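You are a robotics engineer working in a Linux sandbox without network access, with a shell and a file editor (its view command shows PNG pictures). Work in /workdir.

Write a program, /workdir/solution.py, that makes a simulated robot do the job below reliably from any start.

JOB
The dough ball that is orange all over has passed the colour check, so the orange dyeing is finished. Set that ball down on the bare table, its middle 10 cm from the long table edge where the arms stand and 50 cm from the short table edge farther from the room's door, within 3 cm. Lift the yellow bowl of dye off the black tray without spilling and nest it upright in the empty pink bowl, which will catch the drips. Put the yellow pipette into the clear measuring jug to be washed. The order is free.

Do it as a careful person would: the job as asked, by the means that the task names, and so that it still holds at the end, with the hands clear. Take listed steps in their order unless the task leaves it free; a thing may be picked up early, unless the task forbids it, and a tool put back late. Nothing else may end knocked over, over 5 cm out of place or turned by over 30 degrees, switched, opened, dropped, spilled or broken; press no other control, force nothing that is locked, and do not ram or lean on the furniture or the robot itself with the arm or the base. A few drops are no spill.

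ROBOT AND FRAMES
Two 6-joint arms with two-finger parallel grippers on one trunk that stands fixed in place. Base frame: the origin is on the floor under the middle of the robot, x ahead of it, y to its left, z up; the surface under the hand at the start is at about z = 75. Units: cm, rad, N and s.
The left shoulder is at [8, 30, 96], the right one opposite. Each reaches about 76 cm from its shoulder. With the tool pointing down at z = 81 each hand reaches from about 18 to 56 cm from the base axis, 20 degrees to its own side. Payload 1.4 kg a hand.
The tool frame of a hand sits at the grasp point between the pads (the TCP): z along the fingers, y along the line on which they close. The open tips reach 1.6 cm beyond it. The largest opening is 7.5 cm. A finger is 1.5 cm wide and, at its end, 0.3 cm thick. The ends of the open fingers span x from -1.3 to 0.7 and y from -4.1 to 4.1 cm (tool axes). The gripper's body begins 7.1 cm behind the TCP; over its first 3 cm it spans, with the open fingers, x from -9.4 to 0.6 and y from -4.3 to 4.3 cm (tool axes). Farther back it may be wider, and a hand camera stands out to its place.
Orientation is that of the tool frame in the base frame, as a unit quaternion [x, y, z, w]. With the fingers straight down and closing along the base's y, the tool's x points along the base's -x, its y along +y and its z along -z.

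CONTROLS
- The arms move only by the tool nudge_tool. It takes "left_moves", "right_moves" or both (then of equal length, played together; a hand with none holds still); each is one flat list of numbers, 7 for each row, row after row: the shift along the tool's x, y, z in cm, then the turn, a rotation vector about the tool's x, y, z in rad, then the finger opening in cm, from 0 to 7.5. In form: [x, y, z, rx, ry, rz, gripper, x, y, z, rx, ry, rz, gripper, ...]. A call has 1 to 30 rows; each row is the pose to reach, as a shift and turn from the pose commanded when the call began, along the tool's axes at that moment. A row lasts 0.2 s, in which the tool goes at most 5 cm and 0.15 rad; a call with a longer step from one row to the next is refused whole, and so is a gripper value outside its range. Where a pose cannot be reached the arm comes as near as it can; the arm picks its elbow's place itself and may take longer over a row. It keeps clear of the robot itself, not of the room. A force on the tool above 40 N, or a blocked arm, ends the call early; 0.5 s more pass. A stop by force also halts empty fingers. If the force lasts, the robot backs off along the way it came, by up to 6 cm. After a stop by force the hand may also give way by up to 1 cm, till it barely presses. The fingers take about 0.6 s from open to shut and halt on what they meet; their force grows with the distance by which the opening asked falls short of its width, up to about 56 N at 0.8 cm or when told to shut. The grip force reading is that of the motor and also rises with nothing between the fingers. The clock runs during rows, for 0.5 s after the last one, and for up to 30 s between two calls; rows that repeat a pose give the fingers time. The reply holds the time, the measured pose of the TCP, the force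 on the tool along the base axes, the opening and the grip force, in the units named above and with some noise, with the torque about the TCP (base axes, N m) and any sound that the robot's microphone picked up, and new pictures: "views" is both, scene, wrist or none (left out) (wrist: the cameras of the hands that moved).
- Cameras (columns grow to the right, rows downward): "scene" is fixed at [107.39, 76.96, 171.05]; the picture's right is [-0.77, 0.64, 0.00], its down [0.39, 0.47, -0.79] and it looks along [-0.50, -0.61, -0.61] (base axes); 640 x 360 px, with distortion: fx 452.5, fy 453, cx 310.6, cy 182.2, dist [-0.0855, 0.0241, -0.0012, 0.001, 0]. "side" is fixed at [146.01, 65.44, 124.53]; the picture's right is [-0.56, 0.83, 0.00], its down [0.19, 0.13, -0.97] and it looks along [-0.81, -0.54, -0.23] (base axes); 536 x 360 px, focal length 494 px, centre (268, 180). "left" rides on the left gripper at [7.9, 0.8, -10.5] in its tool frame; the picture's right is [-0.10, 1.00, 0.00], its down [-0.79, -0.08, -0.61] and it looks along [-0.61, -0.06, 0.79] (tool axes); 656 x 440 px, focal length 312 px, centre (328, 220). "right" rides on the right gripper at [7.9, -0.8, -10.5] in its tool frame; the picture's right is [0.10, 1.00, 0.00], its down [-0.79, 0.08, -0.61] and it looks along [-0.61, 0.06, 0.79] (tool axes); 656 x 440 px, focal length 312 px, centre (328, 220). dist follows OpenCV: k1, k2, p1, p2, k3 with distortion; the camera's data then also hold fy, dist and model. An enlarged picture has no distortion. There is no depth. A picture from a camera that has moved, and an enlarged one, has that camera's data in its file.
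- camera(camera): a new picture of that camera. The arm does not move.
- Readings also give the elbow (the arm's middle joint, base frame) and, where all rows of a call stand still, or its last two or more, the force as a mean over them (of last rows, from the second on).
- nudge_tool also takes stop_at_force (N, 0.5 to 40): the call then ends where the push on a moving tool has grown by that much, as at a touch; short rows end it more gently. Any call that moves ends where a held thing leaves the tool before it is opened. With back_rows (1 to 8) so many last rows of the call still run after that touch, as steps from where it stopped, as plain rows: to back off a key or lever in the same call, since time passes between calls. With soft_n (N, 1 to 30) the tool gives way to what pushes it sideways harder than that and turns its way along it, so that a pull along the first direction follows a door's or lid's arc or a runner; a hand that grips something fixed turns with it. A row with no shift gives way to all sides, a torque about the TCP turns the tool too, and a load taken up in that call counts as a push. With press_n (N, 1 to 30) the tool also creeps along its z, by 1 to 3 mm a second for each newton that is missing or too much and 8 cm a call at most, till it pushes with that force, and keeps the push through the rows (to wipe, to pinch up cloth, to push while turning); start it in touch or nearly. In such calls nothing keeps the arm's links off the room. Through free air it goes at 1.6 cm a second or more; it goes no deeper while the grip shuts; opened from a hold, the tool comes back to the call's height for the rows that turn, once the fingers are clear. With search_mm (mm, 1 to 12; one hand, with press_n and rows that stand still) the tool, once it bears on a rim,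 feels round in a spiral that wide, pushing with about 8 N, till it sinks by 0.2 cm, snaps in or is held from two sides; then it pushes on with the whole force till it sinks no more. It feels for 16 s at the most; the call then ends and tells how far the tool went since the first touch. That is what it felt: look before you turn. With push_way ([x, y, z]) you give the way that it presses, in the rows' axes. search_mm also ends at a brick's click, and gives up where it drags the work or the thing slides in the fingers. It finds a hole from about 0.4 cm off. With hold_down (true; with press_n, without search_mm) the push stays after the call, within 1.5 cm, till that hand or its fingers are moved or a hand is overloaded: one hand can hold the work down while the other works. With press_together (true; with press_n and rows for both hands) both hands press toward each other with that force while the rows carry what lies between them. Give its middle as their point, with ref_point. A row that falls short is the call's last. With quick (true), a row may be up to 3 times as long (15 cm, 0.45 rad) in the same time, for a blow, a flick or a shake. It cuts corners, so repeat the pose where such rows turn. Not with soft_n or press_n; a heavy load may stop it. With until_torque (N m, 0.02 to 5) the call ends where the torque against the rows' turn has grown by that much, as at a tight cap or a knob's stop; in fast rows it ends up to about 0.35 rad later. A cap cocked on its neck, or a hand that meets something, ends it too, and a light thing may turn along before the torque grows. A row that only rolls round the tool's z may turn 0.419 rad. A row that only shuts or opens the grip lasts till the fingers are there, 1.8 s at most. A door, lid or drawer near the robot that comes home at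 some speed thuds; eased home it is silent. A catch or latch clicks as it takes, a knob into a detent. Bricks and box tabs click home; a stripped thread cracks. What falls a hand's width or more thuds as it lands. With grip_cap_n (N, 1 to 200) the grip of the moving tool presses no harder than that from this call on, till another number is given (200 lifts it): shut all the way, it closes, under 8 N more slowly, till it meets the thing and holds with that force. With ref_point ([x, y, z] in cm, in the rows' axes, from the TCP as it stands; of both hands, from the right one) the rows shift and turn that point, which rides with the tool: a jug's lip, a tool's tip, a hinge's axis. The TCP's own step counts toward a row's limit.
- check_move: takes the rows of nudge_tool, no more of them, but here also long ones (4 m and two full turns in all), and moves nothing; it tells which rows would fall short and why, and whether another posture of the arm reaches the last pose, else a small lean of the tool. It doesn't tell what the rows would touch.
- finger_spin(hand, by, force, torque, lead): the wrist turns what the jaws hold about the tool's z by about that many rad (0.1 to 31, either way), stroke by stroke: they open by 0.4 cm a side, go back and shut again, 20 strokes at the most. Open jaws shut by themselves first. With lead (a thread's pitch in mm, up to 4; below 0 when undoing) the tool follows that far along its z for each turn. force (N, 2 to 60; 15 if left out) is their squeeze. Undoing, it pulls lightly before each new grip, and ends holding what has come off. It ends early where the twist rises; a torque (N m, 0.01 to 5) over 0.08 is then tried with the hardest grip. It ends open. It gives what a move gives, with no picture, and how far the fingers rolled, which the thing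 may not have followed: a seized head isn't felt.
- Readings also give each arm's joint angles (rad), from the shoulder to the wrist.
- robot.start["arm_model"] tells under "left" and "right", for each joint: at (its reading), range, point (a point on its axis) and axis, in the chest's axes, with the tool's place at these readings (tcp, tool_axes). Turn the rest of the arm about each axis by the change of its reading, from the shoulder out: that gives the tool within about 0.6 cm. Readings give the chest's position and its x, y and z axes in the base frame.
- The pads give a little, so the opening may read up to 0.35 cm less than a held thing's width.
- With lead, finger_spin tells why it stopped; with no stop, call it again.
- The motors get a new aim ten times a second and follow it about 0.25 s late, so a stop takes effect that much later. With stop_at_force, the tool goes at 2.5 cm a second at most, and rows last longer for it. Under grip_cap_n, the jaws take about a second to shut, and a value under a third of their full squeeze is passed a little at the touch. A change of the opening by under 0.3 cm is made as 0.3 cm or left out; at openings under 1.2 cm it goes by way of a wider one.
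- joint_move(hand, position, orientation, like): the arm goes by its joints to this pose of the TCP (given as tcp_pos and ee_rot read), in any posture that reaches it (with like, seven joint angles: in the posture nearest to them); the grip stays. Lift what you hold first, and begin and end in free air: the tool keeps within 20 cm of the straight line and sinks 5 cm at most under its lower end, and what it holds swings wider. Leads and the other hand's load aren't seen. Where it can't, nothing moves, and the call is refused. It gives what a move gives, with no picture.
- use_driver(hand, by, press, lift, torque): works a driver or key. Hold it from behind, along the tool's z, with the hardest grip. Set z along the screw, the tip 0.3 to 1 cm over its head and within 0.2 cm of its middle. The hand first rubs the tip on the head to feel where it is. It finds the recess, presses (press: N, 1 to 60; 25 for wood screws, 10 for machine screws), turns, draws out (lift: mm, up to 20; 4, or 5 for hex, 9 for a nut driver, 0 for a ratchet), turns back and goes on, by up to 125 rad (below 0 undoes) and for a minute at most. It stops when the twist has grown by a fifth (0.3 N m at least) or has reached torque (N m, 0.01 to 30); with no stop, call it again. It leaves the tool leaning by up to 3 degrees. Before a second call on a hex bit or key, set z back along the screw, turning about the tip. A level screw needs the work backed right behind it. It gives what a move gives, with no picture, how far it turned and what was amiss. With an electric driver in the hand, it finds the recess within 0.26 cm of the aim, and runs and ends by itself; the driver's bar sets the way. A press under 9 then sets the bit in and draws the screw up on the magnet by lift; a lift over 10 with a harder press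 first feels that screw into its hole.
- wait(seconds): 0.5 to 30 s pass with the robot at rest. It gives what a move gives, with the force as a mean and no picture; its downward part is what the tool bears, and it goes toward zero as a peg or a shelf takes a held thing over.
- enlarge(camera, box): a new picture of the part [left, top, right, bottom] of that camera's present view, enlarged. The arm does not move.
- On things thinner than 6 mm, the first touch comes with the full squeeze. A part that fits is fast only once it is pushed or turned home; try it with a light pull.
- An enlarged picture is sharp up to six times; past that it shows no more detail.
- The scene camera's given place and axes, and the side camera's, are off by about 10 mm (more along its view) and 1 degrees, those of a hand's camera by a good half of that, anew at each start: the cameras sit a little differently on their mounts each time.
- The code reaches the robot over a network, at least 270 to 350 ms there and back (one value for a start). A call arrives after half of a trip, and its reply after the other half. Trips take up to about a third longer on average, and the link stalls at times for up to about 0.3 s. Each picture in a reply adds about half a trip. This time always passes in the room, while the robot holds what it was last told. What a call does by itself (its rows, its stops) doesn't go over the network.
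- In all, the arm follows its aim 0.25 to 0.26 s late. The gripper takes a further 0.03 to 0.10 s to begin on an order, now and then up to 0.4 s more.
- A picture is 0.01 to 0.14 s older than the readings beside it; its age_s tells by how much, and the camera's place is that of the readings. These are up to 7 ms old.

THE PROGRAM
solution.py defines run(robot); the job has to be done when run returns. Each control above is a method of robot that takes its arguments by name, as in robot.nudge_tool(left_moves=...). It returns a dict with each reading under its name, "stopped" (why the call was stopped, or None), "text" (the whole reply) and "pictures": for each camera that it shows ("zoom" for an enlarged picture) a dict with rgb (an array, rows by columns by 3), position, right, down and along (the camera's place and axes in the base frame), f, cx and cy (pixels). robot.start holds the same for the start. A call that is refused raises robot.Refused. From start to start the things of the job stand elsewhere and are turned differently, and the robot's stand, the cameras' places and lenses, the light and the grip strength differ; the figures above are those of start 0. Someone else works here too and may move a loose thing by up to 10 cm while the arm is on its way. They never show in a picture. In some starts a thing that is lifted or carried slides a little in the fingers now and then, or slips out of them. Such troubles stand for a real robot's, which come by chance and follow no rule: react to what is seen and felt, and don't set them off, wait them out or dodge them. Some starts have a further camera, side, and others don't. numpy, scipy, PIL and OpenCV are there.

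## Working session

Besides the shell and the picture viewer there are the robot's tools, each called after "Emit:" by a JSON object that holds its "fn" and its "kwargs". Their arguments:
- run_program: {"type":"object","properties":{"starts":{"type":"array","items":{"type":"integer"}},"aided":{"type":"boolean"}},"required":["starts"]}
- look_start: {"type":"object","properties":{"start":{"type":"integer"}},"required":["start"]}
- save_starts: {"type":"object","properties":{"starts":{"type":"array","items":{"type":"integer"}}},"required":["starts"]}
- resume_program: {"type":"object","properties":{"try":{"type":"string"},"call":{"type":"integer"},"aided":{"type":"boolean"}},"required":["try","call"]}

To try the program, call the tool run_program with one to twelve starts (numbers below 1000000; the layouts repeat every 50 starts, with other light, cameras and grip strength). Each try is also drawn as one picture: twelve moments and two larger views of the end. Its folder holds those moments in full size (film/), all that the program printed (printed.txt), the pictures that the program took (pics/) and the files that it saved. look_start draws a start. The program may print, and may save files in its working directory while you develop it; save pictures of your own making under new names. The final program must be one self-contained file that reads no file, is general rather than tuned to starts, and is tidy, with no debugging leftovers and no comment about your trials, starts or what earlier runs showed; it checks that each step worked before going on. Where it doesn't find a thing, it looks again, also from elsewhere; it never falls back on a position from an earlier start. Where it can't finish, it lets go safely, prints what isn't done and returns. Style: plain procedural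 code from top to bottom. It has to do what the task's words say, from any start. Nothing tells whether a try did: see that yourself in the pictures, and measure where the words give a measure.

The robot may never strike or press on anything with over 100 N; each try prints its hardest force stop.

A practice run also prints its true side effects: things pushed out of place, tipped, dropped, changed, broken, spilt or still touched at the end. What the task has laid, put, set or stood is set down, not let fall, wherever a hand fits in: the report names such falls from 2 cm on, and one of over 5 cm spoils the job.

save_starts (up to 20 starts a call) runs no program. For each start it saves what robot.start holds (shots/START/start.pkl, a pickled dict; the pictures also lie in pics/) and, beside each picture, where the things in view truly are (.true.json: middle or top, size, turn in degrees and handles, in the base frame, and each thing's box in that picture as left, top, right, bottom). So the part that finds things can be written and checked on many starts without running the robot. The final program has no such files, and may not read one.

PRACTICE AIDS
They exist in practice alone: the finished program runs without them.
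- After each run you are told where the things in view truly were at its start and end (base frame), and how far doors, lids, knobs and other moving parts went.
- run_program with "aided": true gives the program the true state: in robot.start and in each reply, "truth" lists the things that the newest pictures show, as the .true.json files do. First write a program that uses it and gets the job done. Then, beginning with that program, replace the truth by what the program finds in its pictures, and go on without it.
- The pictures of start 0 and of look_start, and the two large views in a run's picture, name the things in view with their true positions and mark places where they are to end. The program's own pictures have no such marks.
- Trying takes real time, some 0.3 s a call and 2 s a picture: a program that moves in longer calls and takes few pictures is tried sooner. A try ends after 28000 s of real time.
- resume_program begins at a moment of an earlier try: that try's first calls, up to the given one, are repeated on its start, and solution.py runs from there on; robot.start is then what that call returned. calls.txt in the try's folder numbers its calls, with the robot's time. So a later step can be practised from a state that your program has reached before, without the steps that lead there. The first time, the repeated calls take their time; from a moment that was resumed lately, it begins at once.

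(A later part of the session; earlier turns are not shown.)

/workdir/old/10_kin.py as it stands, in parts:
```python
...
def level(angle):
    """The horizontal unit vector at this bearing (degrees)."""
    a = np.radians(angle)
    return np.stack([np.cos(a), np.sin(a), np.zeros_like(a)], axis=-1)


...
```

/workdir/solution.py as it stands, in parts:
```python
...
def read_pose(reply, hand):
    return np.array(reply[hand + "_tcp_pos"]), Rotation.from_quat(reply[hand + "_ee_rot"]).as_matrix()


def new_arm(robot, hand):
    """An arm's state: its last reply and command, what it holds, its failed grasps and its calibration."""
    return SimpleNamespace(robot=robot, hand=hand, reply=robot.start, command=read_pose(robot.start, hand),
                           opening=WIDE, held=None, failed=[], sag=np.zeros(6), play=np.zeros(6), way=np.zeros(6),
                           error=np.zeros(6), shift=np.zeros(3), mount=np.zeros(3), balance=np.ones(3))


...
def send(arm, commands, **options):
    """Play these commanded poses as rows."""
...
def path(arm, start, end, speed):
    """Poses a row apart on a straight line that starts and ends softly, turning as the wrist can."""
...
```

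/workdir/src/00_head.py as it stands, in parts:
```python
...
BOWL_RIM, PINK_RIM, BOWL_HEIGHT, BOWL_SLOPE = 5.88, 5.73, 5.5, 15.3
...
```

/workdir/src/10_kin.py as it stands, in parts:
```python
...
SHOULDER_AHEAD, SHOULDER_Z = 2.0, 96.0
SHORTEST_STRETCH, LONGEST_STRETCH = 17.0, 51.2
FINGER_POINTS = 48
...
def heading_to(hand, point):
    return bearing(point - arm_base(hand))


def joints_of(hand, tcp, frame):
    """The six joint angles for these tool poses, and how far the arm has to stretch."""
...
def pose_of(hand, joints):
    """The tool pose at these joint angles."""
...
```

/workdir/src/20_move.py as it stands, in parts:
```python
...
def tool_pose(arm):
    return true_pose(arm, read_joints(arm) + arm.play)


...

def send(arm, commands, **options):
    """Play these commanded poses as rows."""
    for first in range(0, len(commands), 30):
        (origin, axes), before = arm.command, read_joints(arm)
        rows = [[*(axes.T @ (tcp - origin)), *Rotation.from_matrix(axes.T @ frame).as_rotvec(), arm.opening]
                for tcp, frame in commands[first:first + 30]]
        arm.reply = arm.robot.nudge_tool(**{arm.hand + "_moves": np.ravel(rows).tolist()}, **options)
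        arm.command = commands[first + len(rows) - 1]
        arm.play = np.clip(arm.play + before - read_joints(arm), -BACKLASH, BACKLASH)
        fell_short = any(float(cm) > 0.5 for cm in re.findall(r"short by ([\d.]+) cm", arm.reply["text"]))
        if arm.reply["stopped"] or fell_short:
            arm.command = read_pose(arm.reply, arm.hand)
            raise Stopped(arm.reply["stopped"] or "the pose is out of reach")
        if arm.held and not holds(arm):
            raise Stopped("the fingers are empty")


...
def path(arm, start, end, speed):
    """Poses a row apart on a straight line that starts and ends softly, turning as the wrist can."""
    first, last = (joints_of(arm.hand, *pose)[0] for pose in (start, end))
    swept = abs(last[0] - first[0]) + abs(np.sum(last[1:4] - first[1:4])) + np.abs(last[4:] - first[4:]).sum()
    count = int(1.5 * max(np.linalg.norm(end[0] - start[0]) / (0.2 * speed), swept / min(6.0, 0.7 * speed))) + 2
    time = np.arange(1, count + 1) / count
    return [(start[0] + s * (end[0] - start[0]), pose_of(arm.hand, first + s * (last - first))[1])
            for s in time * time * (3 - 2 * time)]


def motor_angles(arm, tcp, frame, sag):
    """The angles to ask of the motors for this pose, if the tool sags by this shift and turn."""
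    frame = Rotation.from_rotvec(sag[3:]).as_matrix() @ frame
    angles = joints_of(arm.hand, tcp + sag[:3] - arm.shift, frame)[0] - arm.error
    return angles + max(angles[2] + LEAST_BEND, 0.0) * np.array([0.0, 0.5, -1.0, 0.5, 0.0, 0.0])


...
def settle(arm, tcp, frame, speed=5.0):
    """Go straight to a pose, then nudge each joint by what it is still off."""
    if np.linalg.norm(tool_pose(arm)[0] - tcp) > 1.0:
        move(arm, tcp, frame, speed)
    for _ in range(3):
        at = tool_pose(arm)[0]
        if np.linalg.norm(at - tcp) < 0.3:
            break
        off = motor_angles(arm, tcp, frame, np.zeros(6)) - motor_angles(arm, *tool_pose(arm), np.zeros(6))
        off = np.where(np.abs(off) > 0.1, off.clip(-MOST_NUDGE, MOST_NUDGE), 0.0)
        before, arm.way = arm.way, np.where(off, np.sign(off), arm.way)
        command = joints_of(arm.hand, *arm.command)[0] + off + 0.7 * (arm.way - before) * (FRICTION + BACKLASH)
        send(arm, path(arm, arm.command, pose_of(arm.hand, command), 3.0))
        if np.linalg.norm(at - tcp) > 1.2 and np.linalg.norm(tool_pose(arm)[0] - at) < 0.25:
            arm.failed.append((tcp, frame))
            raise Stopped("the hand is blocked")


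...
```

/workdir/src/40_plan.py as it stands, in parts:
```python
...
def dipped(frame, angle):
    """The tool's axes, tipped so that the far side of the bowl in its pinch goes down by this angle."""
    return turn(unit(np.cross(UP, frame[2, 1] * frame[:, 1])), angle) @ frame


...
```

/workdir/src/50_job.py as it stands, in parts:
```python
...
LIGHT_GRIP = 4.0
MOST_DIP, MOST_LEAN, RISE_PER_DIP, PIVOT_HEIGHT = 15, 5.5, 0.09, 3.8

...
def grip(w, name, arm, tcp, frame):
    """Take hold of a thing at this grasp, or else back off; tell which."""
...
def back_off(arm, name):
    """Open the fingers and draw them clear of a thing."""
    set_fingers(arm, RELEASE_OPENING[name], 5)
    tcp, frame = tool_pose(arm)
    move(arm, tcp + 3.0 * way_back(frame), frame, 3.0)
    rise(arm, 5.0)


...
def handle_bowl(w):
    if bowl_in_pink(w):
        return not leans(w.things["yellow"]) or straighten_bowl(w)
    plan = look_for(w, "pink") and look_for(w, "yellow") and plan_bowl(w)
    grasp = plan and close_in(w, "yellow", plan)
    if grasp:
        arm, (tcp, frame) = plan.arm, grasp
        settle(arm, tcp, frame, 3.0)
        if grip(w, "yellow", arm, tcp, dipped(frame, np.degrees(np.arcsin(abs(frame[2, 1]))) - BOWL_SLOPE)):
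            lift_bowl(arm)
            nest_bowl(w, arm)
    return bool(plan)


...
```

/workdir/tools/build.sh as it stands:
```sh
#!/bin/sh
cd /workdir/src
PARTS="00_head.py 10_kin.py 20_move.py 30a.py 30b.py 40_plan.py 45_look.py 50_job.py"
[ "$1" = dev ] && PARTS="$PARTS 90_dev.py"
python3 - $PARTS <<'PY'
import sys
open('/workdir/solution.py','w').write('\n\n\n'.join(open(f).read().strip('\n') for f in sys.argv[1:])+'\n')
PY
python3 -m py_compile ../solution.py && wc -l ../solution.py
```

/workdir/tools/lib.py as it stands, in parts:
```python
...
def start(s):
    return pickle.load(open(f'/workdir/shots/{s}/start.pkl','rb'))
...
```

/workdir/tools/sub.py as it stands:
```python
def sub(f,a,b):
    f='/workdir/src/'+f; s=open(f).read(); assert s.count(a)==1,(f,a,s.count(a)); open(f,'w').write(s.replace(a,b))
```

View /workdir/runs/046_start156/pics/172_left.png

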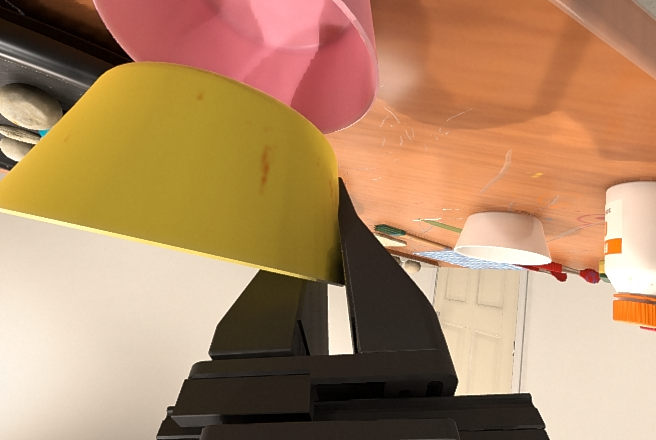

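View /workdir/runs/046_start156/pics/148_left.png

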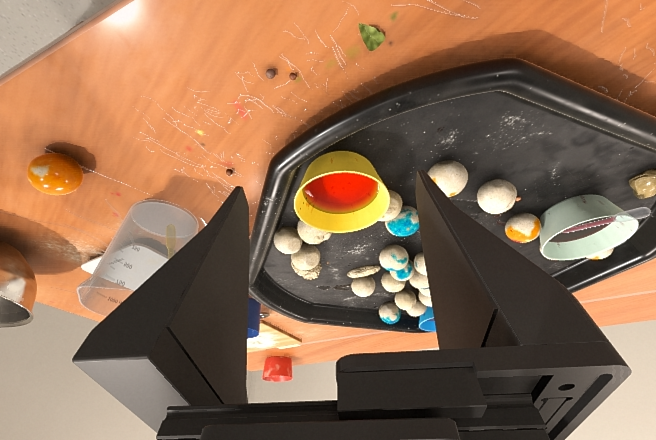

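```bash
cd /workdir && tools/build.sh final >/dev/null && cat >> solution.py <<'EOF'
def run(robot):
    np.set_printoptions(precision=2, suppress=True)
    arm = new_arm(robot, "right"); arm.opening = 0.0
    P, R = arm.command
    print('start', P, robot.start['right_joint angles'], robot.start['stopped'])
    def there_and_back():
        for d in ([-8, 0, 6.0], [-8, 0, 3.0]):
            send(arm, path(arm, arm.command, (P + d, R), 6.0))
            p, r = read_pose(arm.reply, 'right'); print('  miss', p - P - d, np.degrees(Rotation.from_matrix(r @ R.T).as_rotvec()), arm.reply['time'])
    there_and_back()
    tcp, frame = arm.command
    t = arm.reply['time']
    arm.reply = robot.joint_move(hand='right', position=tcp.tolist(), orientation=Rotation.from_matrix(frame).as_quat().tolist(), like=arm.reply['right_joint angles'])
    print(arm.reply['text'])
    there_and_back()
EOF
```

```text
(no output)
```

Emit:
{"fn": "resume_program", "kwargs": {"try": "046_start157", "call": 37}}

```text
start 157: the program ran to its end; ended at 130 s after 5 calls; force stops 1, the hardest at 40 N; side effects: pipette is still touched; picture: runs/047_start157/film.png
truly, at the start (base frame, cm): all-orange dough ball middle [68.0, 20.0, 77.7], turned 90.0 degrees; craft table middle [107.0, 20.0, 37.5], turned 90.0 degrees; plastic bowl middle [71.0, 9.0, 78.0], turned 90.0 degrees; plastic bowl middle [51.1, 36.1, 77.7], turned 87.0 degrees; yellow pipette middle [53.3, -3.6, 75.5], turned -88.0 degrees; measuring jug middle [70.5, -20.0, 82.2], turned 0.0 degrees; scrap of dried leaf middle [55.8, 18.2, 75.2], turned 90.0 degrees; yellow pipette bulb middle [53.8, -9.0, 75.7], slid to -0.0 (shut 0.0, open 0.6); dark dried chickpea middle [56.3, 9.8, 75.3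], turned 90.0 degrees; dark dried chickpea middle [55.1, 7.9, 75.4], turned 90.0 degrees; steel mixing bowl middle [62.0, -54.0, 80.2], turned 90.0 degrees; orange-dotted dough ball middle [75.5, 22.0, 77.4], turned 90.0 degrees; lid middle [52.5, 67.0, 86.1], turned 98.0 degrees; dye bottle middle [52.5, 67.0, 80.8], turned 98.0 degrees; orange-flecked dough ball middle [77.5, 13.2, 77.4], turned 90.0 degrees; split dough ball middle [82.1, 28.1, 77.4], turned 90.0 degrees
truly, at the end (base frame, cm): all-orange dough ball middle [68.0, 20.0, 77.7], turned 90.0 degrees; craft table middle [107.0, 20.0, 37.5], turned 90.0 degrees; plastic bowl middle [71.0, 9.0, 78.0], turned 90.0 degrees; plastic bowl middle [51.1, 36.1, 77.7], turned 87.0 degrees; yellow pipette middle [45.7, -7.0, 83.1], turned -134.0 degrees; measuring jug middle [70.5, -20.0, 82.2], turned 0.0 degrees; yellow pipette bulb middle [42.3, -11.0, 84.3], slid to -0.0 (shut 0.0, open 0.6); dark dried chickpea middle [55.1, 7.9, 75.4], turned 90.0 degrees; dark dried chickpea middle [64.4, -4.1, 75.4], turned 90.0 degrees; scrap of dried leaf middle [55.8, 18.2, 75.2], turned 90.0 degrees; dented dough ball middle [78.0, 2.1, 77.6], turned 90.0 degrees; flat-sided dough ball middle [79.6, -3.5, 77.3], turned 90.0 degrees; lid middle [52.5, 67.0, 86.1], turned 98.0 degrees; orange-flecked dough ball middle [77.5, 13.2, 77.4], turned 90.0 degrees; plain dough ball middle [85.5, -3.2, 77.5], turned 90.0 degrees; dye bottle middle [52.5, 67.0, 80.8], turned 98.0 degrees
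truly, parts that move: yellow pipette bulb slides from 0 (shut) to 6 (open) mm: -0 at the start, -0 to -0 on the way, -0 at the end
start [53.11 -6.24 81.37] [0.429, 1.267, 0.0, 0.471, 1.211, 1.386, -0.257] stopped in row 26 (right hand): the force on the tool passed its limit at 40 N (the readings are from after the stop); the commanded pose is now the measured one
  miss [0.87 0.15 1.14] [ 1.19 -1.89 -0.1 ] 123.5
  miss [0.63 0.13 1.61] [ 1.27 -2.1  -0.12] 125.3
time: 126.5
left_tcp_pos: [30.14, 38.91, 99.12]
left_ee_rot: [-0.175, 0.981, 0.014, 0.087]
left_force: [-1.0, -0.7, 0.3]
left_torque: [0.02, 0.01, 0.0]
left_finger_gap: 7.49
left_grasp_force: 0.1
left_joint angles: [-0.356, -0.051, 0.0, 1.815, 1.201, 1.567, -0.003]
left_elbow: [6.59, 30.22, 122.4]
right_tcp_pos: [45.48, -6.16, 85.05]
right_ee_rot: [-0.342, 0.929, 0.104, 0.097]
right_force: [0.9, 0.1, 1.5]
right_torque: [0.03, -0.02, 0.01]
right_finger_gap: 0.62
right_grasp_force: 27.8
right_joint angles: [0.497, 0.77, 0.0, 1.265, 0.881, 1.395, -0.188]
right_elbow: [23.91, -20.31, 115.01]
chest position: [0.01, -0.0, 96.0]
chest axes: [[1.0, 0.0, 0.0], [0.0, 1.0, 0.0], [0.0, 0.0, 1.0]]
stops so far: 1, the hardest at 40 N
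  miss [-0.08 -0.2  -0.64] [-0.09  0.59 -0.08] 128.3
  miss [ 0.21 -0.03  0.6 ] [ 0.55 -0.52 -0.04] 130.2
```

```bash
cd /workdir && python3 - <<'EOF'
import sys; sys.path.insert(0,'tools')
from sub import sub
sub('20_move.py','''        if arm.reply["stopped"] or fell_short:
            arm.command = read_pose(arm.reply, arm.hand)
            raise''','''        if arm.reply["stopped"] or fell_short:
            stay(arm)
            raise''')
sub('20_move.py','''def send(arm, commands, **options):''','''def stay(arm):
    """Tell a stopped arm outright to stay where it is, so that its command is known again."""
    arm.command = read_pose(arm.reply, arm.hand)
    tcp, frame = pose_of(arm.hand, motor_angles(arm, *tool_pose(arm), arm.sag))
    arm.robot.joint_move(hand=arm.hand, position=tcp.tolist(), orientation=Rotation.from_matrix(frame).as_quat().tolist(),
                         like=arm.reply[arm.hand + "_joint angles"])
    arm.command = tcp, frame


def send(arm, commands, **options):''')
sub('20_move.py','''    """Poses a row apart on a straight line that starts and ends softly, turning as the wrist can."""
    first, last = (joints_of(arm.hand, *pose)[0] for pose in (start, end))
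''','''    """Poses a row apart that start and end softly, on a line that is straight unless it would overstretch the arm."""
    (first, first_stretch), (last, last_stretch) = (joints_of(arm.hand, *pose) for pose in (start, end))
''')
sub('20_move.py','''    return [(start[0] + s * (end[0] - start[0]), pose_of(arm.hand, first + s * (last - first))[1])
            for s in time * time * (3 - 2 * time)]
''','''    share = (time * time * (3 - 2 * time))[:, None]
    tcp = start[0] + share * (end[0] - start[0])
    frame = np.array([pose_of(arm.hand, joints)[1] for joints in first + share * (last - first)])
    excess = joints_of(arm.hand, tcp, frame)[1] - max(first_stretch, last_stretch, EASY_STRETCH)
    return list(zip(tcp - excess.clip(min=0)[:, None] * level(heading_to(arm.hand, tcp)), frame))
''')
sub('10_kin.py','SHORTEST_STRETCH, LONGEST_STRETCH = 17.0, 51.2','SHORTEST_STRETCH, EASY_STRETCH, LONGEST_STRETCH = 17.0, 50.3, 51.2')
sub('20_move.py','''    for _ in range(3):
        at = tool_pose(arm)[0]''','''    for boldness in (0.7, 0.55, 0.4, 0.4, 0.4, 0.4):
        at = tool_pose(arm)[0]''')
sub('20_move.py','off + 0.7 * (arm.way - before)','off + boldness * (arm.way - before)')
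sub('50_job.py','MOST_DIP, MOST_LEAN, RISE_PER_DIP, PIVOT_HEIGHT = 15,','MOST_DIP, MOST_LEAN, RISE_PER_DIP, PIVOT_HEIGHT = 18,')
sub('50_job.py','''        if grip(w, "yellow", arm, tcp, dipped(frame, np.degrees(np.arcsin(abs(frame[2, 1]))) - BOWL_SLOPE)):
''','''        if np.linalg.norm(tool_pose(arm)[0] - tcp) > 0.5:
            back_off(arm, "yellow")
        elif grip(w, "yellow", arm, tcp, dipped(frame, np.degrees(np.arcsin(abs(frame[2, 1]))) - BOWL_SLOPE)):
''')
EOF
tools/build.sh dev
```

```text
1646 ../solution.py
```

Emit:
{"fn": "run_program", "kwargs": {"starts": [157,156,201,202,203,204,206,208,212,218,222,229], "aided": true}}

```text
start 157: the program ran to its end; ended at 477 s after 159 calls; force stops 0; side effects: none; picture: runs/048_start157/film.png
truly, at the start (base frame, cm): all-orange dough ball middle [68.0, 20.0, 77.7], turned 90.0 degrees; craft table middle [107.0, 20.0, 37.5], turned 90.0 degrees; plastic bowl middle [71.0, 9.0, 78.0], turned 90.0 degrees; plastic bowl middle [51.1, 36.1, 77.7], turned 87.0 degrees; yellow pipette middle [53.3, -3.6, 75.5], turned -88.0 degrees; measuring jug middle [70.5, -20.0, 82.2], turned 0.0 degrees; scrap of dried leaf middle [55.8, 18.2, 75.2], turned 90.0 degrees; yellow pipette bulb middle [53.8, -9.0, 75.7], slid to -0.0 (shut 0.0, open 0.6); dark dried chickpea middle [56.3, 9.8, 75.3], turned 90.0 degrees; dark dried chickpea middle [55.1, 7.9, 75.4], turned 90.0 degrees; steel mixing bowl middle [62.0, -54.0, 80.2], turned 90.0 degrees; orange-dotted dough ball middle [75.5, 22.0, 77.4], turned 90.0 degrees; lid middle [52.5, 67.0, 86.1], turned 98.0 degrees; dye bottle middle [52.5, 67.0, 80.8], turned 98.0 degrees; orange-flecked dough ball middle [77.5, 13.2, 77.4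], turned 90.0 degrees; split dough ball middle [82.1, 28.1, 77.4], turned 90.0 degrees
truly, at the end (base frame, cm): all-orange dough ball middle [55.4, -21.5, 77.4], turned 77.0 degrees; craft table middle [107.0, 20.0, 37.5], turned 90.0 degrees; plastic bowl middle [51.3, 36.0, 79.5], turned 93.0 degrees; plastic bowl middle [51.3, 36.0, 77.7], turned 87.0 degrees; yellow pipette middle [72.1, -19.2, 82.5], turned -170.0 degrees; measuring jug middle [70.5, -20.0, 82.2], turned 0.0 degrees; lid middle [52.5, 67.0, 86.1], turned 98.0 degrees; steel mixing bowl middle [62.0, -54.0, 80.2], turned 90.0 degrees; dye bottle middle [52.5, 67.0, 80.8], turned 98.0 degrees; scrap of dried leaf middle [55.8, 18.2, 75.2], turned 90.0 degrees; lid middle [53.7, 73.8, 86.1], turned 80.0 degrees
truly, parts that move: yellow pipette bulb slides from 0 (shut) to 6 (open) mm: -0 at the start, -0 to -0 on the way, -0 at the end; kitchen scale tare button slides from 0 (shut) to 2 (open) mm: -0 at the start, -0 to -0 on the way, -0 at the end
All three steps are done.

start 156: the program ran to its end; ended at 508 s after 173 calls; force stops 0; side effects: none; picture: runs/048_start156/film.png
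truly, at the start (base frame, cm): all-orange dough ball middle [68.0, 20.0, 77.7], turned 90.0 degrees; craft table middle [107.0, 20.0, 37.5], turned 90.0 degrees; plastic bowl middle [71.0, 9.0, 78.0], turned 90.0 degrees; plastic bowl middle [50.8, 32.9, 77.7], turned 112.0 degrees; yellow pipette middle [50.3, 3.6, 75.5], turned 88.0 degrees; measuring jug middle [70.5, -20.0, 82.2], turned 0.0 degrees; scrap of dried leaf middle [55.8, 18.2, 75.2], turned 90.0 degrees; yellow pipette bulb middle [50.1, 9.0, 75.7], slid to -0.0 (shut 0.0, open 0.6); dark dried chickpea middle [55.1, 7.9, 75.4], turned 90.0 degrees; steel mixing bowl middle [62.0, -54.0, 80.2], turned 90.0 degrees; dark dried chickpea middle [64.4, -4.1, 75.4], turned 90.0 degrees; orange-dotted dough ball middle [75.5, 22.0, 77.4], turned 90.0 degrees; lid middle [52.5, 67.0, 86.1], turned 98.0 degrees; dye bottle middle [52.5, 67.0, 80.8], turned 98.0 degrees; orange-flecked dough ball middle [77.5, 13.2, 77.4], turned 90.0 degrees; split dough ball middle [82.1, 28.1, 77.4], turned 90.0 degrees
truly, at the end (base frame, cm): all-orange dough ball middle [55.1, -22.1, 77.4], turned 74.0 degrees; craft table middle [107.0, 20.0, 37.5], turned 90.0 degrees; plastic bowl middle [50.3, 33.3, 79.3], turned 88.0 degrees; plastic bowl middle [50.3, 33.3, 77.7], turned 108.0 degrees; yellow pipette middle [71.2, -19.7, 82.2], turned -172.0 degrees; measuring jug middle [70.5, -20.0, 82.2], turned 0.0 degrees; lid middle [52.5, 67.0, 86.1], turned 98.0 degrees; steel mixing bowl middle [62.0, -54.0, 80.2], turned 90.0 degrees; dye bottle middle [52.5, 67.0, 80.8], turned 98.0 degrees; scrap of dried leaf middle [55.8, 18.2, 75.2], turned 90.0 degrees; lid middle [53.7, 73.8, 86.1], turned 80.0 degrees
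truly, parts that move: yellow pipette bulb slides from 0 (shut) to 6 (open) mm: -0 at the start, -0 to -0 on the way, -0 at the end; kitchen scale tare button slides from 0 (shut) to 2 (open) mm: -0 at the start, -0 to -0 on the way, -0 at the end
All three steps are done.

start 201: the program ran to its end; ended at 488 s after 159 calls; force stops 0; side effects: none; picture: runs/048_start201/film.png
truly, at the start (base frame, cm): all-orange dough ball middle [63.0, 25.0, 77.7], turned 90.0 degrees; craft table middle [102.0, 25.0, 37.5], turned 90.0 degrees; plastic bowl middle [66.0, 14.0, 78.0], turned 90.0 degrees; plastic bowl middle [45.4, 37.8, 77.7], turned -102.0 degrees; yellow pipette middle [41.3, 0.4, 75.5], turned -89.0 degrees; measuring jug middle [65.5, -15.0, 82.2], turned 0.0 degrees; scrap of dried leaf middle [50.8, 23.2, 75.2], turned 90.0 degrees; dark dried chickpea middle [51.3, 14.8, 75.3], turned 90.0 degrees; dark dried chickpea middle [50.1, 12.9, 75.4], turned 90.0 degrees; steel mixing bowl middle [57.0, -49.0, 80.2], turned 90.0 degrees; yellow pipette bulb middle [41.7, -5.0, 75.7], slid to -0.0 (shut 0.0, open 0.6); orange-dotted dough ball middle [70.5, 27.0, 77.4], turned 90.0 degrees; orange-flecked dough ball middle [72.5, 18.2, 77.4], turned 90.0 degrees; dark dried chickpea middle [59.4, 0.9, 75.4], turned 90.0 degrees; split dough ball middle [77.1, 33.1, 77.4], turned 90.0 degrees; kitchen scale middle [77.0, -29.5, 75.9], turned 94.0 degrees
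truly, at the end (base frame, cm): all-orange dough ball middle [51.2, -16.9, 77.4], turned 75.0 degrees; craft table middle [102.0, 25.0, 37.5], turned 90.0 degrees; plastic bowl middle [45.0, 37.9, 79.5], turned 90.0 degrees; plastic bowl middle [45.0, 37.9, 77.7], turned -104.0 degrees; yellow pipette middle [65.8, -13.9, 82.1], turned -161.0 degrees; measuring jug middle [65.5, -15.0, 82.2], turned 0.0 degrees; steel mixing bowl middle [57.0, -49.0, 80.2], turned 90.0 degrees; scrap of dried leaf middle [50.8, 23.2, 75.2], turned 90.0 degrees; lid middle [47.5, 72.0, 86.1], turned 98.0 degrees; dark dried chickpea middle [50.1, 12.9, 75.4], turned 90.0 degrees; dye bottle middle [47.5, 72.0, 80.8], turned 98.0 degrees
truly, parts that move: yellow pipette bulb slides from 0 (shut) to 6 (open) mm: -0 at the start, -0 to -0 on the way, -0 at the end; kitchen scale tare button slides from 0 (shut) to 2 (open) mm: -0 at the start, -0 to -0 on the way, -0 at the end
All three steps are done.

start 202: the program ran to its end; ended at 418 s after 142 calls; force stops 0; side effects: none; picture: runs/048_start202/film.png
truly, at the start (base frame, cm): all-orange dough ball middle [58.0, 25.0, 77.7], turned 90.0 degrees; craft table middle [97.0, 25.0, 37.5], turned 90.0 degrees; plastic bowl middle [61.0, 14.0, 78.0], turned 90.0 degrees; plastic bowl middle [41.1, 37.3, 77.7], turned 86.0 degrees; yellow pipette middle [40.0, 6.6, 75.5], turned 88.0 degrees; measuring jug middle [60.5, -15.0, 82.2], turned 0.0 degrees; scrap of dried leaf middle [45.8, 23.2, 75.2], turned 90.0 degrees; dark dried chickpea middle [46.3, 14.8, 75.3], turned 90.0 degrees; yellow pipette bulb middle [39.8, 12.0, 75.7], slid to -0.0 (shut 0.0, open 0.6); dark dried chickpea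 middle [45.1, 12.9, 75.4], turned 90.0 degrees; steel mixing bowl middle [52.0, -49.0, 80.2], turned 90.0 degrees; orange-dotted dough ball middle [65.5, 27.0, 77.4], turned 90.0 degrees; orange-flecked dough ball middle [67.5, 18.2, 77.4], turned 90.0 degrees; split dough ball middle [72.1, 33.1, 77.4], turned 90.0 degrees; kitchen scale middle [72.0, -29.5, 75.9], turned 94.0 degrees; dark dried chickpea middle [54.4, 0.9, 75.4], turned 90.0 degrees
truly, at the end (base frame, cm): all-orange dough ball middle [45.2, -16.6, 77.4], turned 75.0 degrees; craft table middle [97.0, 25.0, 37.5], turned 90.0 degrees; plastic bowl middle [41.2, 37.5, 79.4], turned 104.0 degrees; plastic bowl middle [41.2, 37.5, 77.7], turned 85.0 degrees; yellow pipette middle [60.7, -14.3, 82.0], turned -161.0 degrees; measuring jug middle [60.5, -15.0, 82.2], turned 0.0 degrees; steel mixing bowl middle [52.0, -49.0, 80.2], turned 90.0 degrees; scrap of dried leaf middle [45.8, 23.2, 75.2], turned 90.0 degrees; lid middle [42.5, 72.0, 86.1], turned 98.0 degrees; dark dried chickpea middle [46.3, 14.8, 75.3], turned 90.0 degrees; dark dried chickpea middle [45.1, 12.9, 75.4], turned 90.0 degrees; dye bottle middle [42.5, 72.0, 80.8], turned 98.0 degrees; orange-dotted dough ball middle [65.5, 27.0, 77.4], turned 90.0 degrees; lid middle [43.7, 78.8, 86.1], turned 80.0 degrees
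truly, parts that move: yellow pipette bulb slides from 0 (shut) to 6 (open) mm: -0 at the start, -0 to -0 on the way, -0 at the end; kitchen scale tare button slides from 0 (shut) to 2 (open) mm: -0 at the start, -0 to -0 on the way, -0 at the end
All three steps are done.

start 203: the program ran to its end; ended at 416 s after 139 calls; force stops 0; side effects: none; picture: runs/048_start203/film.png
truly, at the start (base frame, cm): all-orange dough ball middle [63.0, 20.0, 77.7], turned 90.0 degrees; craft table middle [102.0, 20.0, 37.5], turned 90.0 degrees; plastic bowl middle [66.0, 9.0, 78.0], turned 90.0 degrees; plastic bowl middle [46.1, 34.8, 77.7], turned 89.0 degrees; yellow pipette middle [42.1, -6.1, 75.5], turned 84.0 degrees; measuring jug middle [65.5, -20.0, 82.2], turned 0.0 degrees; scrap of dried leaf middle [50.8, 18.2, 75.2], turned 90.0 degrees; dark dried chickpea middle [51.3, 9.8, 75.3], turned 90.0 degrees; dark dried chickpea middle [50.1, 7.9, 75.4], turned 90.0 degrees; steel mixing bowl middle [57.0, -54.0, 80.2], turned 90.0 degrees; yellow pipette bulb middle [42.3, -0.7, 75.7], slid to -0.0 (shut 0.0, open 0.6); orange-dotted dough ball middle [70.5, 22.0, 77.4], turned 90.0 degrees; dark dried chickpea middle [59.4, -4.1, 75.4], turned 90.0 degrees; orange-flecked dough ball middle [72.5, 13.2, 77.4], turned 90.0 degrees; split dough ball middle [77.1, 28.1, 77.4], turned 90.0 degrees; kitchen scale middle [77.0, -34.5, 75.9], turned 94.0 degrees
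truly, at the end (base frame, cm): all-orange dough ball middle [50.5, -22.1, 77.4], turned 45.0 degrees; craft table middle [102.0, 20.0, 37.5], turned 90.0 degrees; plastic bowl middle [45.4, 35.0, 79.3], turned 86.0 degrees; plastic bowl middle [45.4, 35.0, 77.7], turned 86.0 degrees; yellow pipette middle [65.5, -19.1, 81.9], turned -170.0 degrees; measuring jug middle [65.5, -20.0, 82.2], turned 0.0 degrees; lid middle [47.5, 67.0, 86.1], turned 98.0 degrees; steel mixing bowl middle [57.0, -54.0, 80.2], turned 90.0 degrees; scrap of dried leaf middle [50.8, 18.2, 75.2], turned 90.0 degrees; dye bottle middle [47.5, 67.0, 80.8], turned 98.0 degrees; dark dried chickpea middle [50.1, 7.9, 75.4], turned 90.0 degrees; dye bottle middle [48.7, 73.8, 80.8], turned 80.0 degrees
truly, parts that move: yellow pipette bulb slides from 0 (shut) to 6 (open) mm: -0 at the start, -0 to -0 on the way, -0 at the end; kitchen scale tare button slides from 0 (shut) to 2 (open) mm: -0 at the start, -0 to -0 on the way, -0 at the end
All three steps are done.

start 204: the program ran to its end; ended at 359 s after 119 calls; force stops 0; side effects: none; picture: runs/048_start204/film.png
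truly, at the start (base frame, cm): all-orange dough ball middle [63.0, 20.0, 77.7], turned 90.0 degrees; craft table middle [102.0, 20.0, 37.5], turned 90.0 degrees; plastic bowl middle [66.0, 9.0, 78.0], turned 90.0 degrees; plastic bowl middle [46.2, 32.6, 77.7], turned -168.0 degrees; yellow pipette middle [47.2, -11.1, 75.5], turned -65.0 degrees; measuring jug middle [65.5, -20.0, 82.2], turned 0.0 degrees; scrap of dried leaf middle [50.8, 18.2, 75.2], turned 90.0 degrees; dark dried chickpea middle [51.3, 9.8, 75.3], turned 90.0 degrees; dark dried chickpea middle [50.1, 7.9, 75.4], turned 90.0 degrees; steel mixing bowl middle [57.0, -54.0, 80.2], turned 90.0 degrees; orange-dotted dough ball middle [70.5, 22.0, 77.4], turned 90.0 degrees; dark dried chickpea middle [59.4, -4.1, 75.4], turned 90.0 degrees; lid middle [47.5, 67.0, 86.1], turned 98.0 degrees; orange-flecked dough ball middle [72.5, 13.2, 77.4], turned 90.0 degrees; dye bottle middle [47.5, 67.0, 80.8], turned 98.0 degrees; split dough ball middle [77.1, 28.1, 77.4], turned 90.0 degrees
truly, at the end (base frame, cm): all-orange dough ball middle [50.8, -21.8, 77.4], turned 59.0 degrees; craft table middle [102.0, 20.0, 37.5], turned 90.0 degrees; plastic bowl middle [45.8, 32.4, 79.3], turned 93.0 degrees; plastic bowl middle [45.8, 32.4, 77.7], turned -167.0 degrees; yellow pipette middle [65.9, -19.8, 82.1], turned -170.0 degrees; measuring jug middle [65.5, -20.0, 82.2], turned 0.0 degrees; lid middle [47.5, 67.0, 86.1], turned 98.0 degrees; steel mixing bowl middle [57.0, -54.0, 80.2], turned 90.0 degrees; dye bottle middle [47.5, 67.0, 80.8], turned 98.0 degrees; scrap of dried leaf middle [50.8, 18.2, 75.2], turned 90.0 degrees; lid middle [48.7, 73.8, 86.1], turned 80.0 degrees; dye bottle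 middle [48.7, 73.8, 80.8], turned 80.0 degrees; dark dried chickpea middle [50.1, 7.9, 75.4], turned 90.0 degrees
truly, parts that move: red-stained pipette bulb slides from 0 (shut) to 6 (open) mm: -0 at the start, -0 to -0 on the way, -0 at the end; yellow pipette bulb slides from 0 (shut) to 6 (open) mm: -0 at the start, -0 to -0 on the way, -0 at the end; kitchen scale tare button slides from 0 (shut) to 2 (open) mm: -0 at the start, -0 to -0 on the way, -0 at the end
All three steps are done.

start 206: the program ran to its end; ended at 470 s after 158 calls; force stops 0; side effects: none; picture: runs/048_start206/film.png
truly, at the start (base frame, cm): all-orange dough ball middle [68.0, 20.0, 77.7], turned 90.0 degrees; craft table middle [107.0, 20.0, 37.5], turned 90.0 degrees; plastic bowl middle [71.0, 9.0, 78.0], turned 90.0 degrees; plastic bowl middle [50.8, 32.9, 77.7], turned 112.0 degrees; yellow pipette middle [50.3, 3.6, 75.5], turned 88.0 degrees; measuring jug middle [70.5, -20.0, 82.2], turned 0.0 degrees; scrap of dried leaf middle [55.8, 18.2, 75.2], turned 90.0 degrees; yellow pipette bulb middle [50.1, 9.0, 75.7], slid to -0.0 (shut 0.0, open 0.6); dark dried chickpea middle [55.1, 7.9, 75.4], turned 90.0 degrees; steel mixing bowl middle [62.0, -54.0, 80.2], turned 90.0 degrees; dark dried chickpea middle [64.4, -4.1, 75.4], turned 90.0 degrees; orange-dotted dough ball middle [75.5, 22.0, 77.4], turned 90.0 degrees; lid middle [52.5, 67.0, 86.1], turned 98.0 degrees; dye bottle middle [52.5, 67.0, 80.8], turned 98.0 degrees; orange-flecked dough ball middle [77.5, 13.2, 77.4], turned 90.0 degrees; split dough ball middle [82.1, 28.1, 77.4], turned 90.0 degrees
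truly, at the end (base frame, cm): all-orange dough ball middle [55.8, -21.8, 77.4], turned 60.0 degrees; craft table middle [107.0, 20.0, 37.5], turned 90.0 degrees; plastic bowl middle [50.8, 32.6, 79.3], turned 91.0 degrees; plastic bowl middle [50.8, 32.6, 77.7], turned 111.0 degrees; yellow pipette middle [71.3, -19.7, 82.3], turned -174.0 degrees; measuring jug middle [70.5, -20.0, 82.2], turned 0.0 degrees; lid middle [52.5, 67.0, 86.1], turned 98.0 degrees; steel mixing bowl middle [62.0, -54.0, 80.2], turned 90.0 degrees; dye bottle middle [52.5, 67.0, 80.8], turned 98.0 degrees; scrap of dried leaf middle [55.8, 18.2, 75.2], turned 90.0 degrees; lid middle [53.7, 73.8, 86.1], turned 80.0 degrees
truly, parts that move: yellow pipette bulb slides from 0 (shut) to 6 (open) mm: -0 at the start, -0 to -0 on the way, -0 at the end; kitchen scale tare button slides from 0 (shut) to 2 (open) mm: -0 at the start, -0 to -0 on the way, -0 at the end
All three steps are done.

start 208: the program ran to its end; ended at 411 s after 135 calls; force stops 0; side effects: none; picture: runs/048_start208/film.png
truly, at the start (base frame, cm): all-orange dough ball middle [63.0, 20.0, 77.7], turned 90.0 degrees; craft table middle [102.0, 20.0, 37.5], turned 90.0 degrees; plastic bowl middle [66.0, 9.0, 78.0], turned 90.0 degrees; plastic bowl middle [47.0, 27.0, 77.7], turned 90.0 degrees; yellow pipette middle [49.5, -4.5, 75.5], turned 61.0 degrees; measuring jug middle [65.5, -20.0, 82.2], turned 0.0 degrees; scrap of dried leaf middle [50.8, 18.2, 75.2], turned 90.0 degrees; dark dried chickpea middle [51.3, 9.8, 75.3], turned 90.0 degrees; dark dried chickpea middle [50.1, 7.9, 75.4], turned 90.0 degrees; steel mixing bowl middle [57.0, -54.0, 80.2], turned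 90.0 degrees; orange-dotted dough ball middle [70.5, 22.0, 77.4], turned 90.0 degrees; yellow pipette bulb middle [51.7, 0.4, 75.7], slid to -0.0 (shut 0.0, open 0.6); dark dried chickpea middle [59.4, -4.1, 75.4], turned 90.0 degrees; lid middle [47.5, 67.0, 86.1], turned 98.0 degrees; orange-flecked dough ball middle [72.5, 13.2, 77.4], turned 90.0 degrees; dye bottle middle [47.5, 67.0, 80.8], turned 98.0 degrees
truly, at the end (base frame, cm): all-orange dough ball middle [50.3, -21.6, 77.4], turned 60.0 degrees; craft table middle [102.0, 20.0, 37.5], turned 90.0 degrees; plastic bowl middle [46.7, 26.6, 79.3], turned 91.0 degrees; plastic bowl middle [46.7, 26.6, 77.7], turned 91.0 degrees; yellow pipette middle [66.0, -19.6, 82.2], turned -170.0 degrees; measuring jug middle [65.5, -20.0, 82.2], turned 0.0 degrees; lid middle [47.5, 67.0, 86.1], turned 98.0 degrees; steel mixing bowl middle [57.0, -54.0, 80.2], turned 90.0 degrees; scrap of dried leaf middle [50.8, 18.2, 75.2], turned 90.0 degrees; dye bottle middle [47.5, 67.0, 80.8], turned 98.0 degrees; lid middle [48.7, 73.8, 86.1], turned 80.0 degrees; dye bottle middle [48.7, 73.8, 80.8], turned 80.0 degrees; dark dried chickpea middle [50.1, 7.9, 75.4], turned 90.0 degrees
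truly, parts that move: yellow pipette bulb slides from 0 (shut) to 6 (open) mm: -0 at the start, -0 to -0 on the way, -0 at the end; kitchen scale tare button slides from 0 (shut) to 2 (open) mm: -0 at the start, -0 to -0 on the way, -0 at the end
All three steps are done.

start 212: the program ran to its end; ended at 460 s after 157 calls; force stops 0; side effects: none; picture: runs/048_start212/film.png
truly, at the start (base frame, cm): all-orange dough ball middle [63.0, 25.0, 77.7], turned 90.0 degrees; craft table middle [102.0, 25.0, 37.5], turned 90.0 degrees; plastic bowl middle [66.0, 14.0, 78.0], turned 90.0 degrees; plastic bowl middle [45.4, 37.2, 77.7], turned 14.0 degrees; yellow pipette middle [46.8, 4.9, 75.5], turned 141.0 degrees; measuring jug middle [65.5, -15.0, 82.2], turned 0.0 degrees; scrap of dried leaf middle [50.8, 23.2, 75.2], turned 90.0 degrees; dark dried chickpea middle [50.1, 12.9, 75.4], turned 90.0 degrees; yellow pipette bulb middle [42.3, 7.9, 75.7], slid to -0.0 (shut 0.0, open 0.6); steel mixing bowl middle [57.0, -49.0, 80.2], turned 90.0 degrees; orange-dotted dough ball middle [70.5, 27.0, 77.4], turned 90.0 degrees; orange-flecked dough ball middle [72.5, 18.2, 77.4], turned 90.0 degrees; dark dried chickpea middle [59.4, 0.9, 75.4], turned 90.0 degrees; split dough ball middle [77.1, 33.1, 77.4], turned 90.0 degrees; kitchen scale middle [77.0, -29.5, 75.9], turned 94.0 degrees; blue-patched dough ball middle [77.2, 19.9, 77.5], turned 90.0 degrees
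truly, at the end (base frame, cm): all-orange dough ball middle [50.9, -16.7, 77.4], turned 74.0 degrees; craft table middle [102.0, 25.0, 37.5], turned 90.0 degrees; plastic bowl middle [45.2, 37.1, 79.3], turned 90.0 degrees; plastic bowl middle [45.2, 37.1, 77.7], turned 10.0 degrees; yellow pipette middle [65.6, -14.0, 82.0], turned -161.0 degrees; measuring jug middle [65.5, -15.0, 82.2], turned 0.0 degrees; steel mixing bowl middle [57.0, -49.0, 80.2], turned 90.0 degrees; scrap of dried leaf middle [50.8, 23.2, 75.2], turned 90.0 degrees; lid middle [47.5, 72.0, 86.1], turned 98.0 degrees; dark dried chickpea middle [50.1, 12.9, 75.4], turned 90.0 degrees; dye bottle middle [47.5, 72.0, 80.8], turned 98.0 degrees
truly, parts that move: yellow pipette bulb slides from 0 (shut) to 6 (open) mm: -0 at the start, -0 to -0 on the way, -0 at the end; kitchen scale tare button slides from 0 (shut) to 2 (open) mm: -0 at the start, -0 to -0 on the way, -0 at the end
All three steps are done.

start 218: the program ran to its end; ended at 520 s after 177 calls; force stops 0; side effects: none; picture: runs/048_start218/film.png
truly, at the start (base frame, cm): all-orange dough ball middle [68.0, 20.0, 77.7], turned 90.0 degrees; craft table middle [107.0, 20.0, 37.5], turned 90.0 degrees; plastic bowl middle [71.0, 9.0, 78.0], turned 90.0 degrees; plastic bowl middle [51.8, 26.4, 77.7], turned 83.0 degrees; yellow pipette middle [50.5, 10.7, 75.5], turned -77.0 degrees; measuring jug middle [70.5, -20.0, 82.2], turned 0.0 degrees; scrap of dried leaf middle [55.8, 18.2, 75.2], turned 90.0 degrees; dark dried chickpea middle [56.3, 9.8, 75.3], turned 90.0 degrees; dark dried chickpea middle [55.1, 7.9, 75.4], turned 90.0 degrees; yellow pipette bulb middle [52.1,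 5.5, 75.7], slid to -0.0 (shut 0.0, open 0.6); steel mixing bowl middle [62.0, -54.0, 80.2], turned 90.0 degrees; dark dried chickpea middle [64.4, -4.1, 75.4], turned 90.0 degrees; orange-dotted dough ball middle [75.5, 22.0, 77.4], turned 90.0 degrees; lid middle [52.5, 67.0, 86.1], turned 98.0 degrees; dye bottle middle [52.5, 67.0, 80.8], turned 98.0 degrees; orange-flecked dough ball middle [77.5, 13.2, 77.4], turned 90.0 degrees
truly, at the end (base frame, cm): all-orange dough ball middle [55.4, -21.8, 77.4], turned 59.0 degrees; craft table middle [107.0, 20.0, 37.5], turned 90.0 degrees; plastic bowl middle [51.2, 26.2, 79.3], turned 83.0 degrees; plastic bowl middle [51.2, 26.2, 77.7], turned 83.0 degrees; yellow pipette middle [72.0, -19.1, 82.5], turned -170.0 degrees; measuring jug middle [70.5, -20.0, 82.2], turned 0.0 degrees; lid middle [52.5, 67.0, 86.1], turned 98.0 degrees; steel mixing bowl middle [62.0, -54.0, 80.2], turned 90.0 degrees; dye bottle middle [52.5, 67.0, 80.8], turned 98.0 degrees; scrap of dried leaf middle [55.8, 18.2, 75.2], turned 90.0 degrees; lid middle [53.7, 73.8, 86.1], turned 80.0 degrees
truly, parts that move: yellow pipette bulb slides from 0 (shut) to 6 (open) mm: -0 at the start, -0 to -0 on the way, -0 at the end; kitchen scale tare button slides from 0 (shut) to 2 (open) mm: -0 at the start, -0 to -0 on the way, -0 at the end; red-stained pipette bulb slides from 0 (shut) to 6 (open) mm: -0 at the start, -0 to -0 on the way, -0 at the end
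All three steps are done.

start 222: the program ran to its end; ended at 451 s after 152 calls; force stops 0; side effects: none; picture: runs/048_start222/film.png
truly, at the start (base frame, cm): all-orange dough ball middle [68.0, 20.0, 77.7], turned 90.0 degrees; craft table middle [107.0, 20.0, 37.5], turned 90.0 degrees; plastic bowl middle [71.0, 9.0, 78.0], turned 90.0 degrees; plastic bowl middle [49.9, 29.7, 77.7], turned 1.0 degrees; yellow pipette middle [48.1, -7.5, 75.5], turned 105.0 degrees; measuring jug middle [70.5, -20.0, 82.2], turned 0.0 degrees; scrap of dried leaf middle [55.8, 18.2, 75.2], turned 90.0 degrees; dark dried chickpea middle [55.1, 7.9, 75.4], turned 90.0 degrees; yellow pipette bulb middle [46.4, -2.4, 75.7], slid to -0.0 (shut 0.0, open 0.6); steel mixing bowl middle [62.0, -54.0, 80.2], turned 90.0 degrees; dark dried chickpea middle [64.4, -4.1, 75.4], turned 90.0 degrees; orange-dotted dough ball middle [75.5, 22.0, 77.4], turned 90.0 degrees; lid middle [52.5, 67.0, 86.1], turned 98.0 degrees; dye bottle middle [52.5, 67.0, 80.8], turned 98.0 degrees; orange-flecked dough ball middle [77.5, 13.2, 77.4], turned 90.0 degrees; split dough ball middle [82.1, 28.1, 77.4], turned 90.0 degrees
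truly, at the end (base frame, cm): all-orange dough ball middle [55.4, -21.8, 77.4], turned 75.0 degrees; craft table middle [107.0, 20.0, 37.5], turned 90.0 degrees; plastic bowl middle [49.7, 29.8, 79.4], turned 86.0 degrees; plastic bowl middle [49.7, 29.8, 77.7], turned 3.0 degrees; yellow pipette middle [72.7, -19.0, 82.7], turned -167.0 degrees; measuring jug middle [70.5, -20.0, 82.2], turned 0.0 degrees; lid middle [52.5, 67.0, 86.1], turned 98.0 degrees; steel mixing bowl middle [62.0, -54.0, 80.2], turned 90.0 degrees; dye bottle middle [52.5, 67.0, 80.8], turned 98.0 degrees; scrap of dried leaf middle [55.8, 18.2, 75.2], turned 90.0 degrees; lid middle [53.7, 73.8, 86.1], turned 80.0 degrees
truly, parts that move: yellow pipette bulb slides from 0 (shut) to 6 (open) mm: -0 at the start, -0 to -0 on the way, -0 at the end; kitchen scale tare button slides from 0 (shut) to 2 (open) mm: -0 at the start, -0 to -0 on the way, -0 at the end
All three steps are done.

start 229: the program ran to its end; ended at 399 s after 136 calls; force stops 0; side effects: none; picture: runs/048_start229/film.png
truly, at the start (base frame, cm): all-orange dough ball middle [58.0, 25.0, 77.7], turned 90.0 degrees; craft table middle [97.0, 25.0, 37.5], turned 90.0 degrees; plastic bowl middle [61.0, 14.0, 78.0], turned 90.0 degrees; plastic bowl middle [40.7, 36.3, 77.7], turned 9.0 degrees; yellow pipette middle [37.3, -8.3, 75.5], turned 88.0 degrees; measuring jug middle [60.5, -15.0, 82.2], turned 0.0 degrees; scrap of dried leaf middle [45.8, 23.2, 75.2], turned 90.0 degrees; dark dried chickpea middle [46.3, 14.8, 75.3], turned 90.0 degrees; dark dried chickpea middle [45.1, 12.9, 75.4], turned 90.0 degrees; steel mixing bowl middle [52.0, -49.0, 80.2], turned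 90.0 degrees; orange-dotted dough ball middle [65.5, 27.0, 77.4], turned 90.0 degrees; orange-flecked dough ball middle [67.5, 18.2, 77.4], turned 90.0 degrees; split dough ball middle [72.1, 33.1, 77.4], turned 90.0 degrees; kitchen scale middle [72.0, -29.5, 75.9], turned 94.0 degrees; dark dried chickpea middle [54.4, 0.9, 75.4], turned 90.0 degrees; blue-patched dough ball middle [72.2, 19.9, 77.5], turned 90.0 degrees
truly, at the end (base frame, cm): all-orange dough ball middle [45.4, -16.8, 77.4], turned 75.0 degrees; craft table middle [97.0, 25.0, 37.5], turned 90.0 degrees; plastic bowl middle [40.5, 36.0, 79.3], turned 90.0 degrees; plastic bowl middle [40.5, 36.0, 77.7], turned 10.0 degrees; yellow pipette middle [60.2, -14.4, 81.7], turned -163.0 degrees; measuring jug middle [60.5, -15.0, 82.2], turned 0.0 degrees; steel mixing bowl middle [52.0, -49.0, 80.2], turned 90.0 degrees; scrap of dried leaf middle [45.8, 23.2, 75.2], turned 90.0 degrees; dark dried chickpea middle [46.3, 14.8, 75.3], turned 90.0 degrees; dark dried chickpea middle [45.1, 12.9, 75.4], turned 90.0 degrees; dye bottle middle [42.5, 72.0, 80.8], turned 98.0 degrees; orange-dotted dough ball middle [65.5, 27.0, 77.4], turned 90.0 degrees
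truly, parts that move: yellow pipette bulb slides from 0 (shut) to 6 (open) mm: -0 at the start, -0 to -0 on the way, -0 at the end; kitchen scale tare button slides from 0 (shut) to 2 (open) mm: -0 at the start, -0 to -0 on the way, -0 at the end; red-stained pipette bulb slides from 0 (shut) to 6 (open) mm: -0 at the start, -0 to -0 on the way, -0 at the end
All three steps are done.
```

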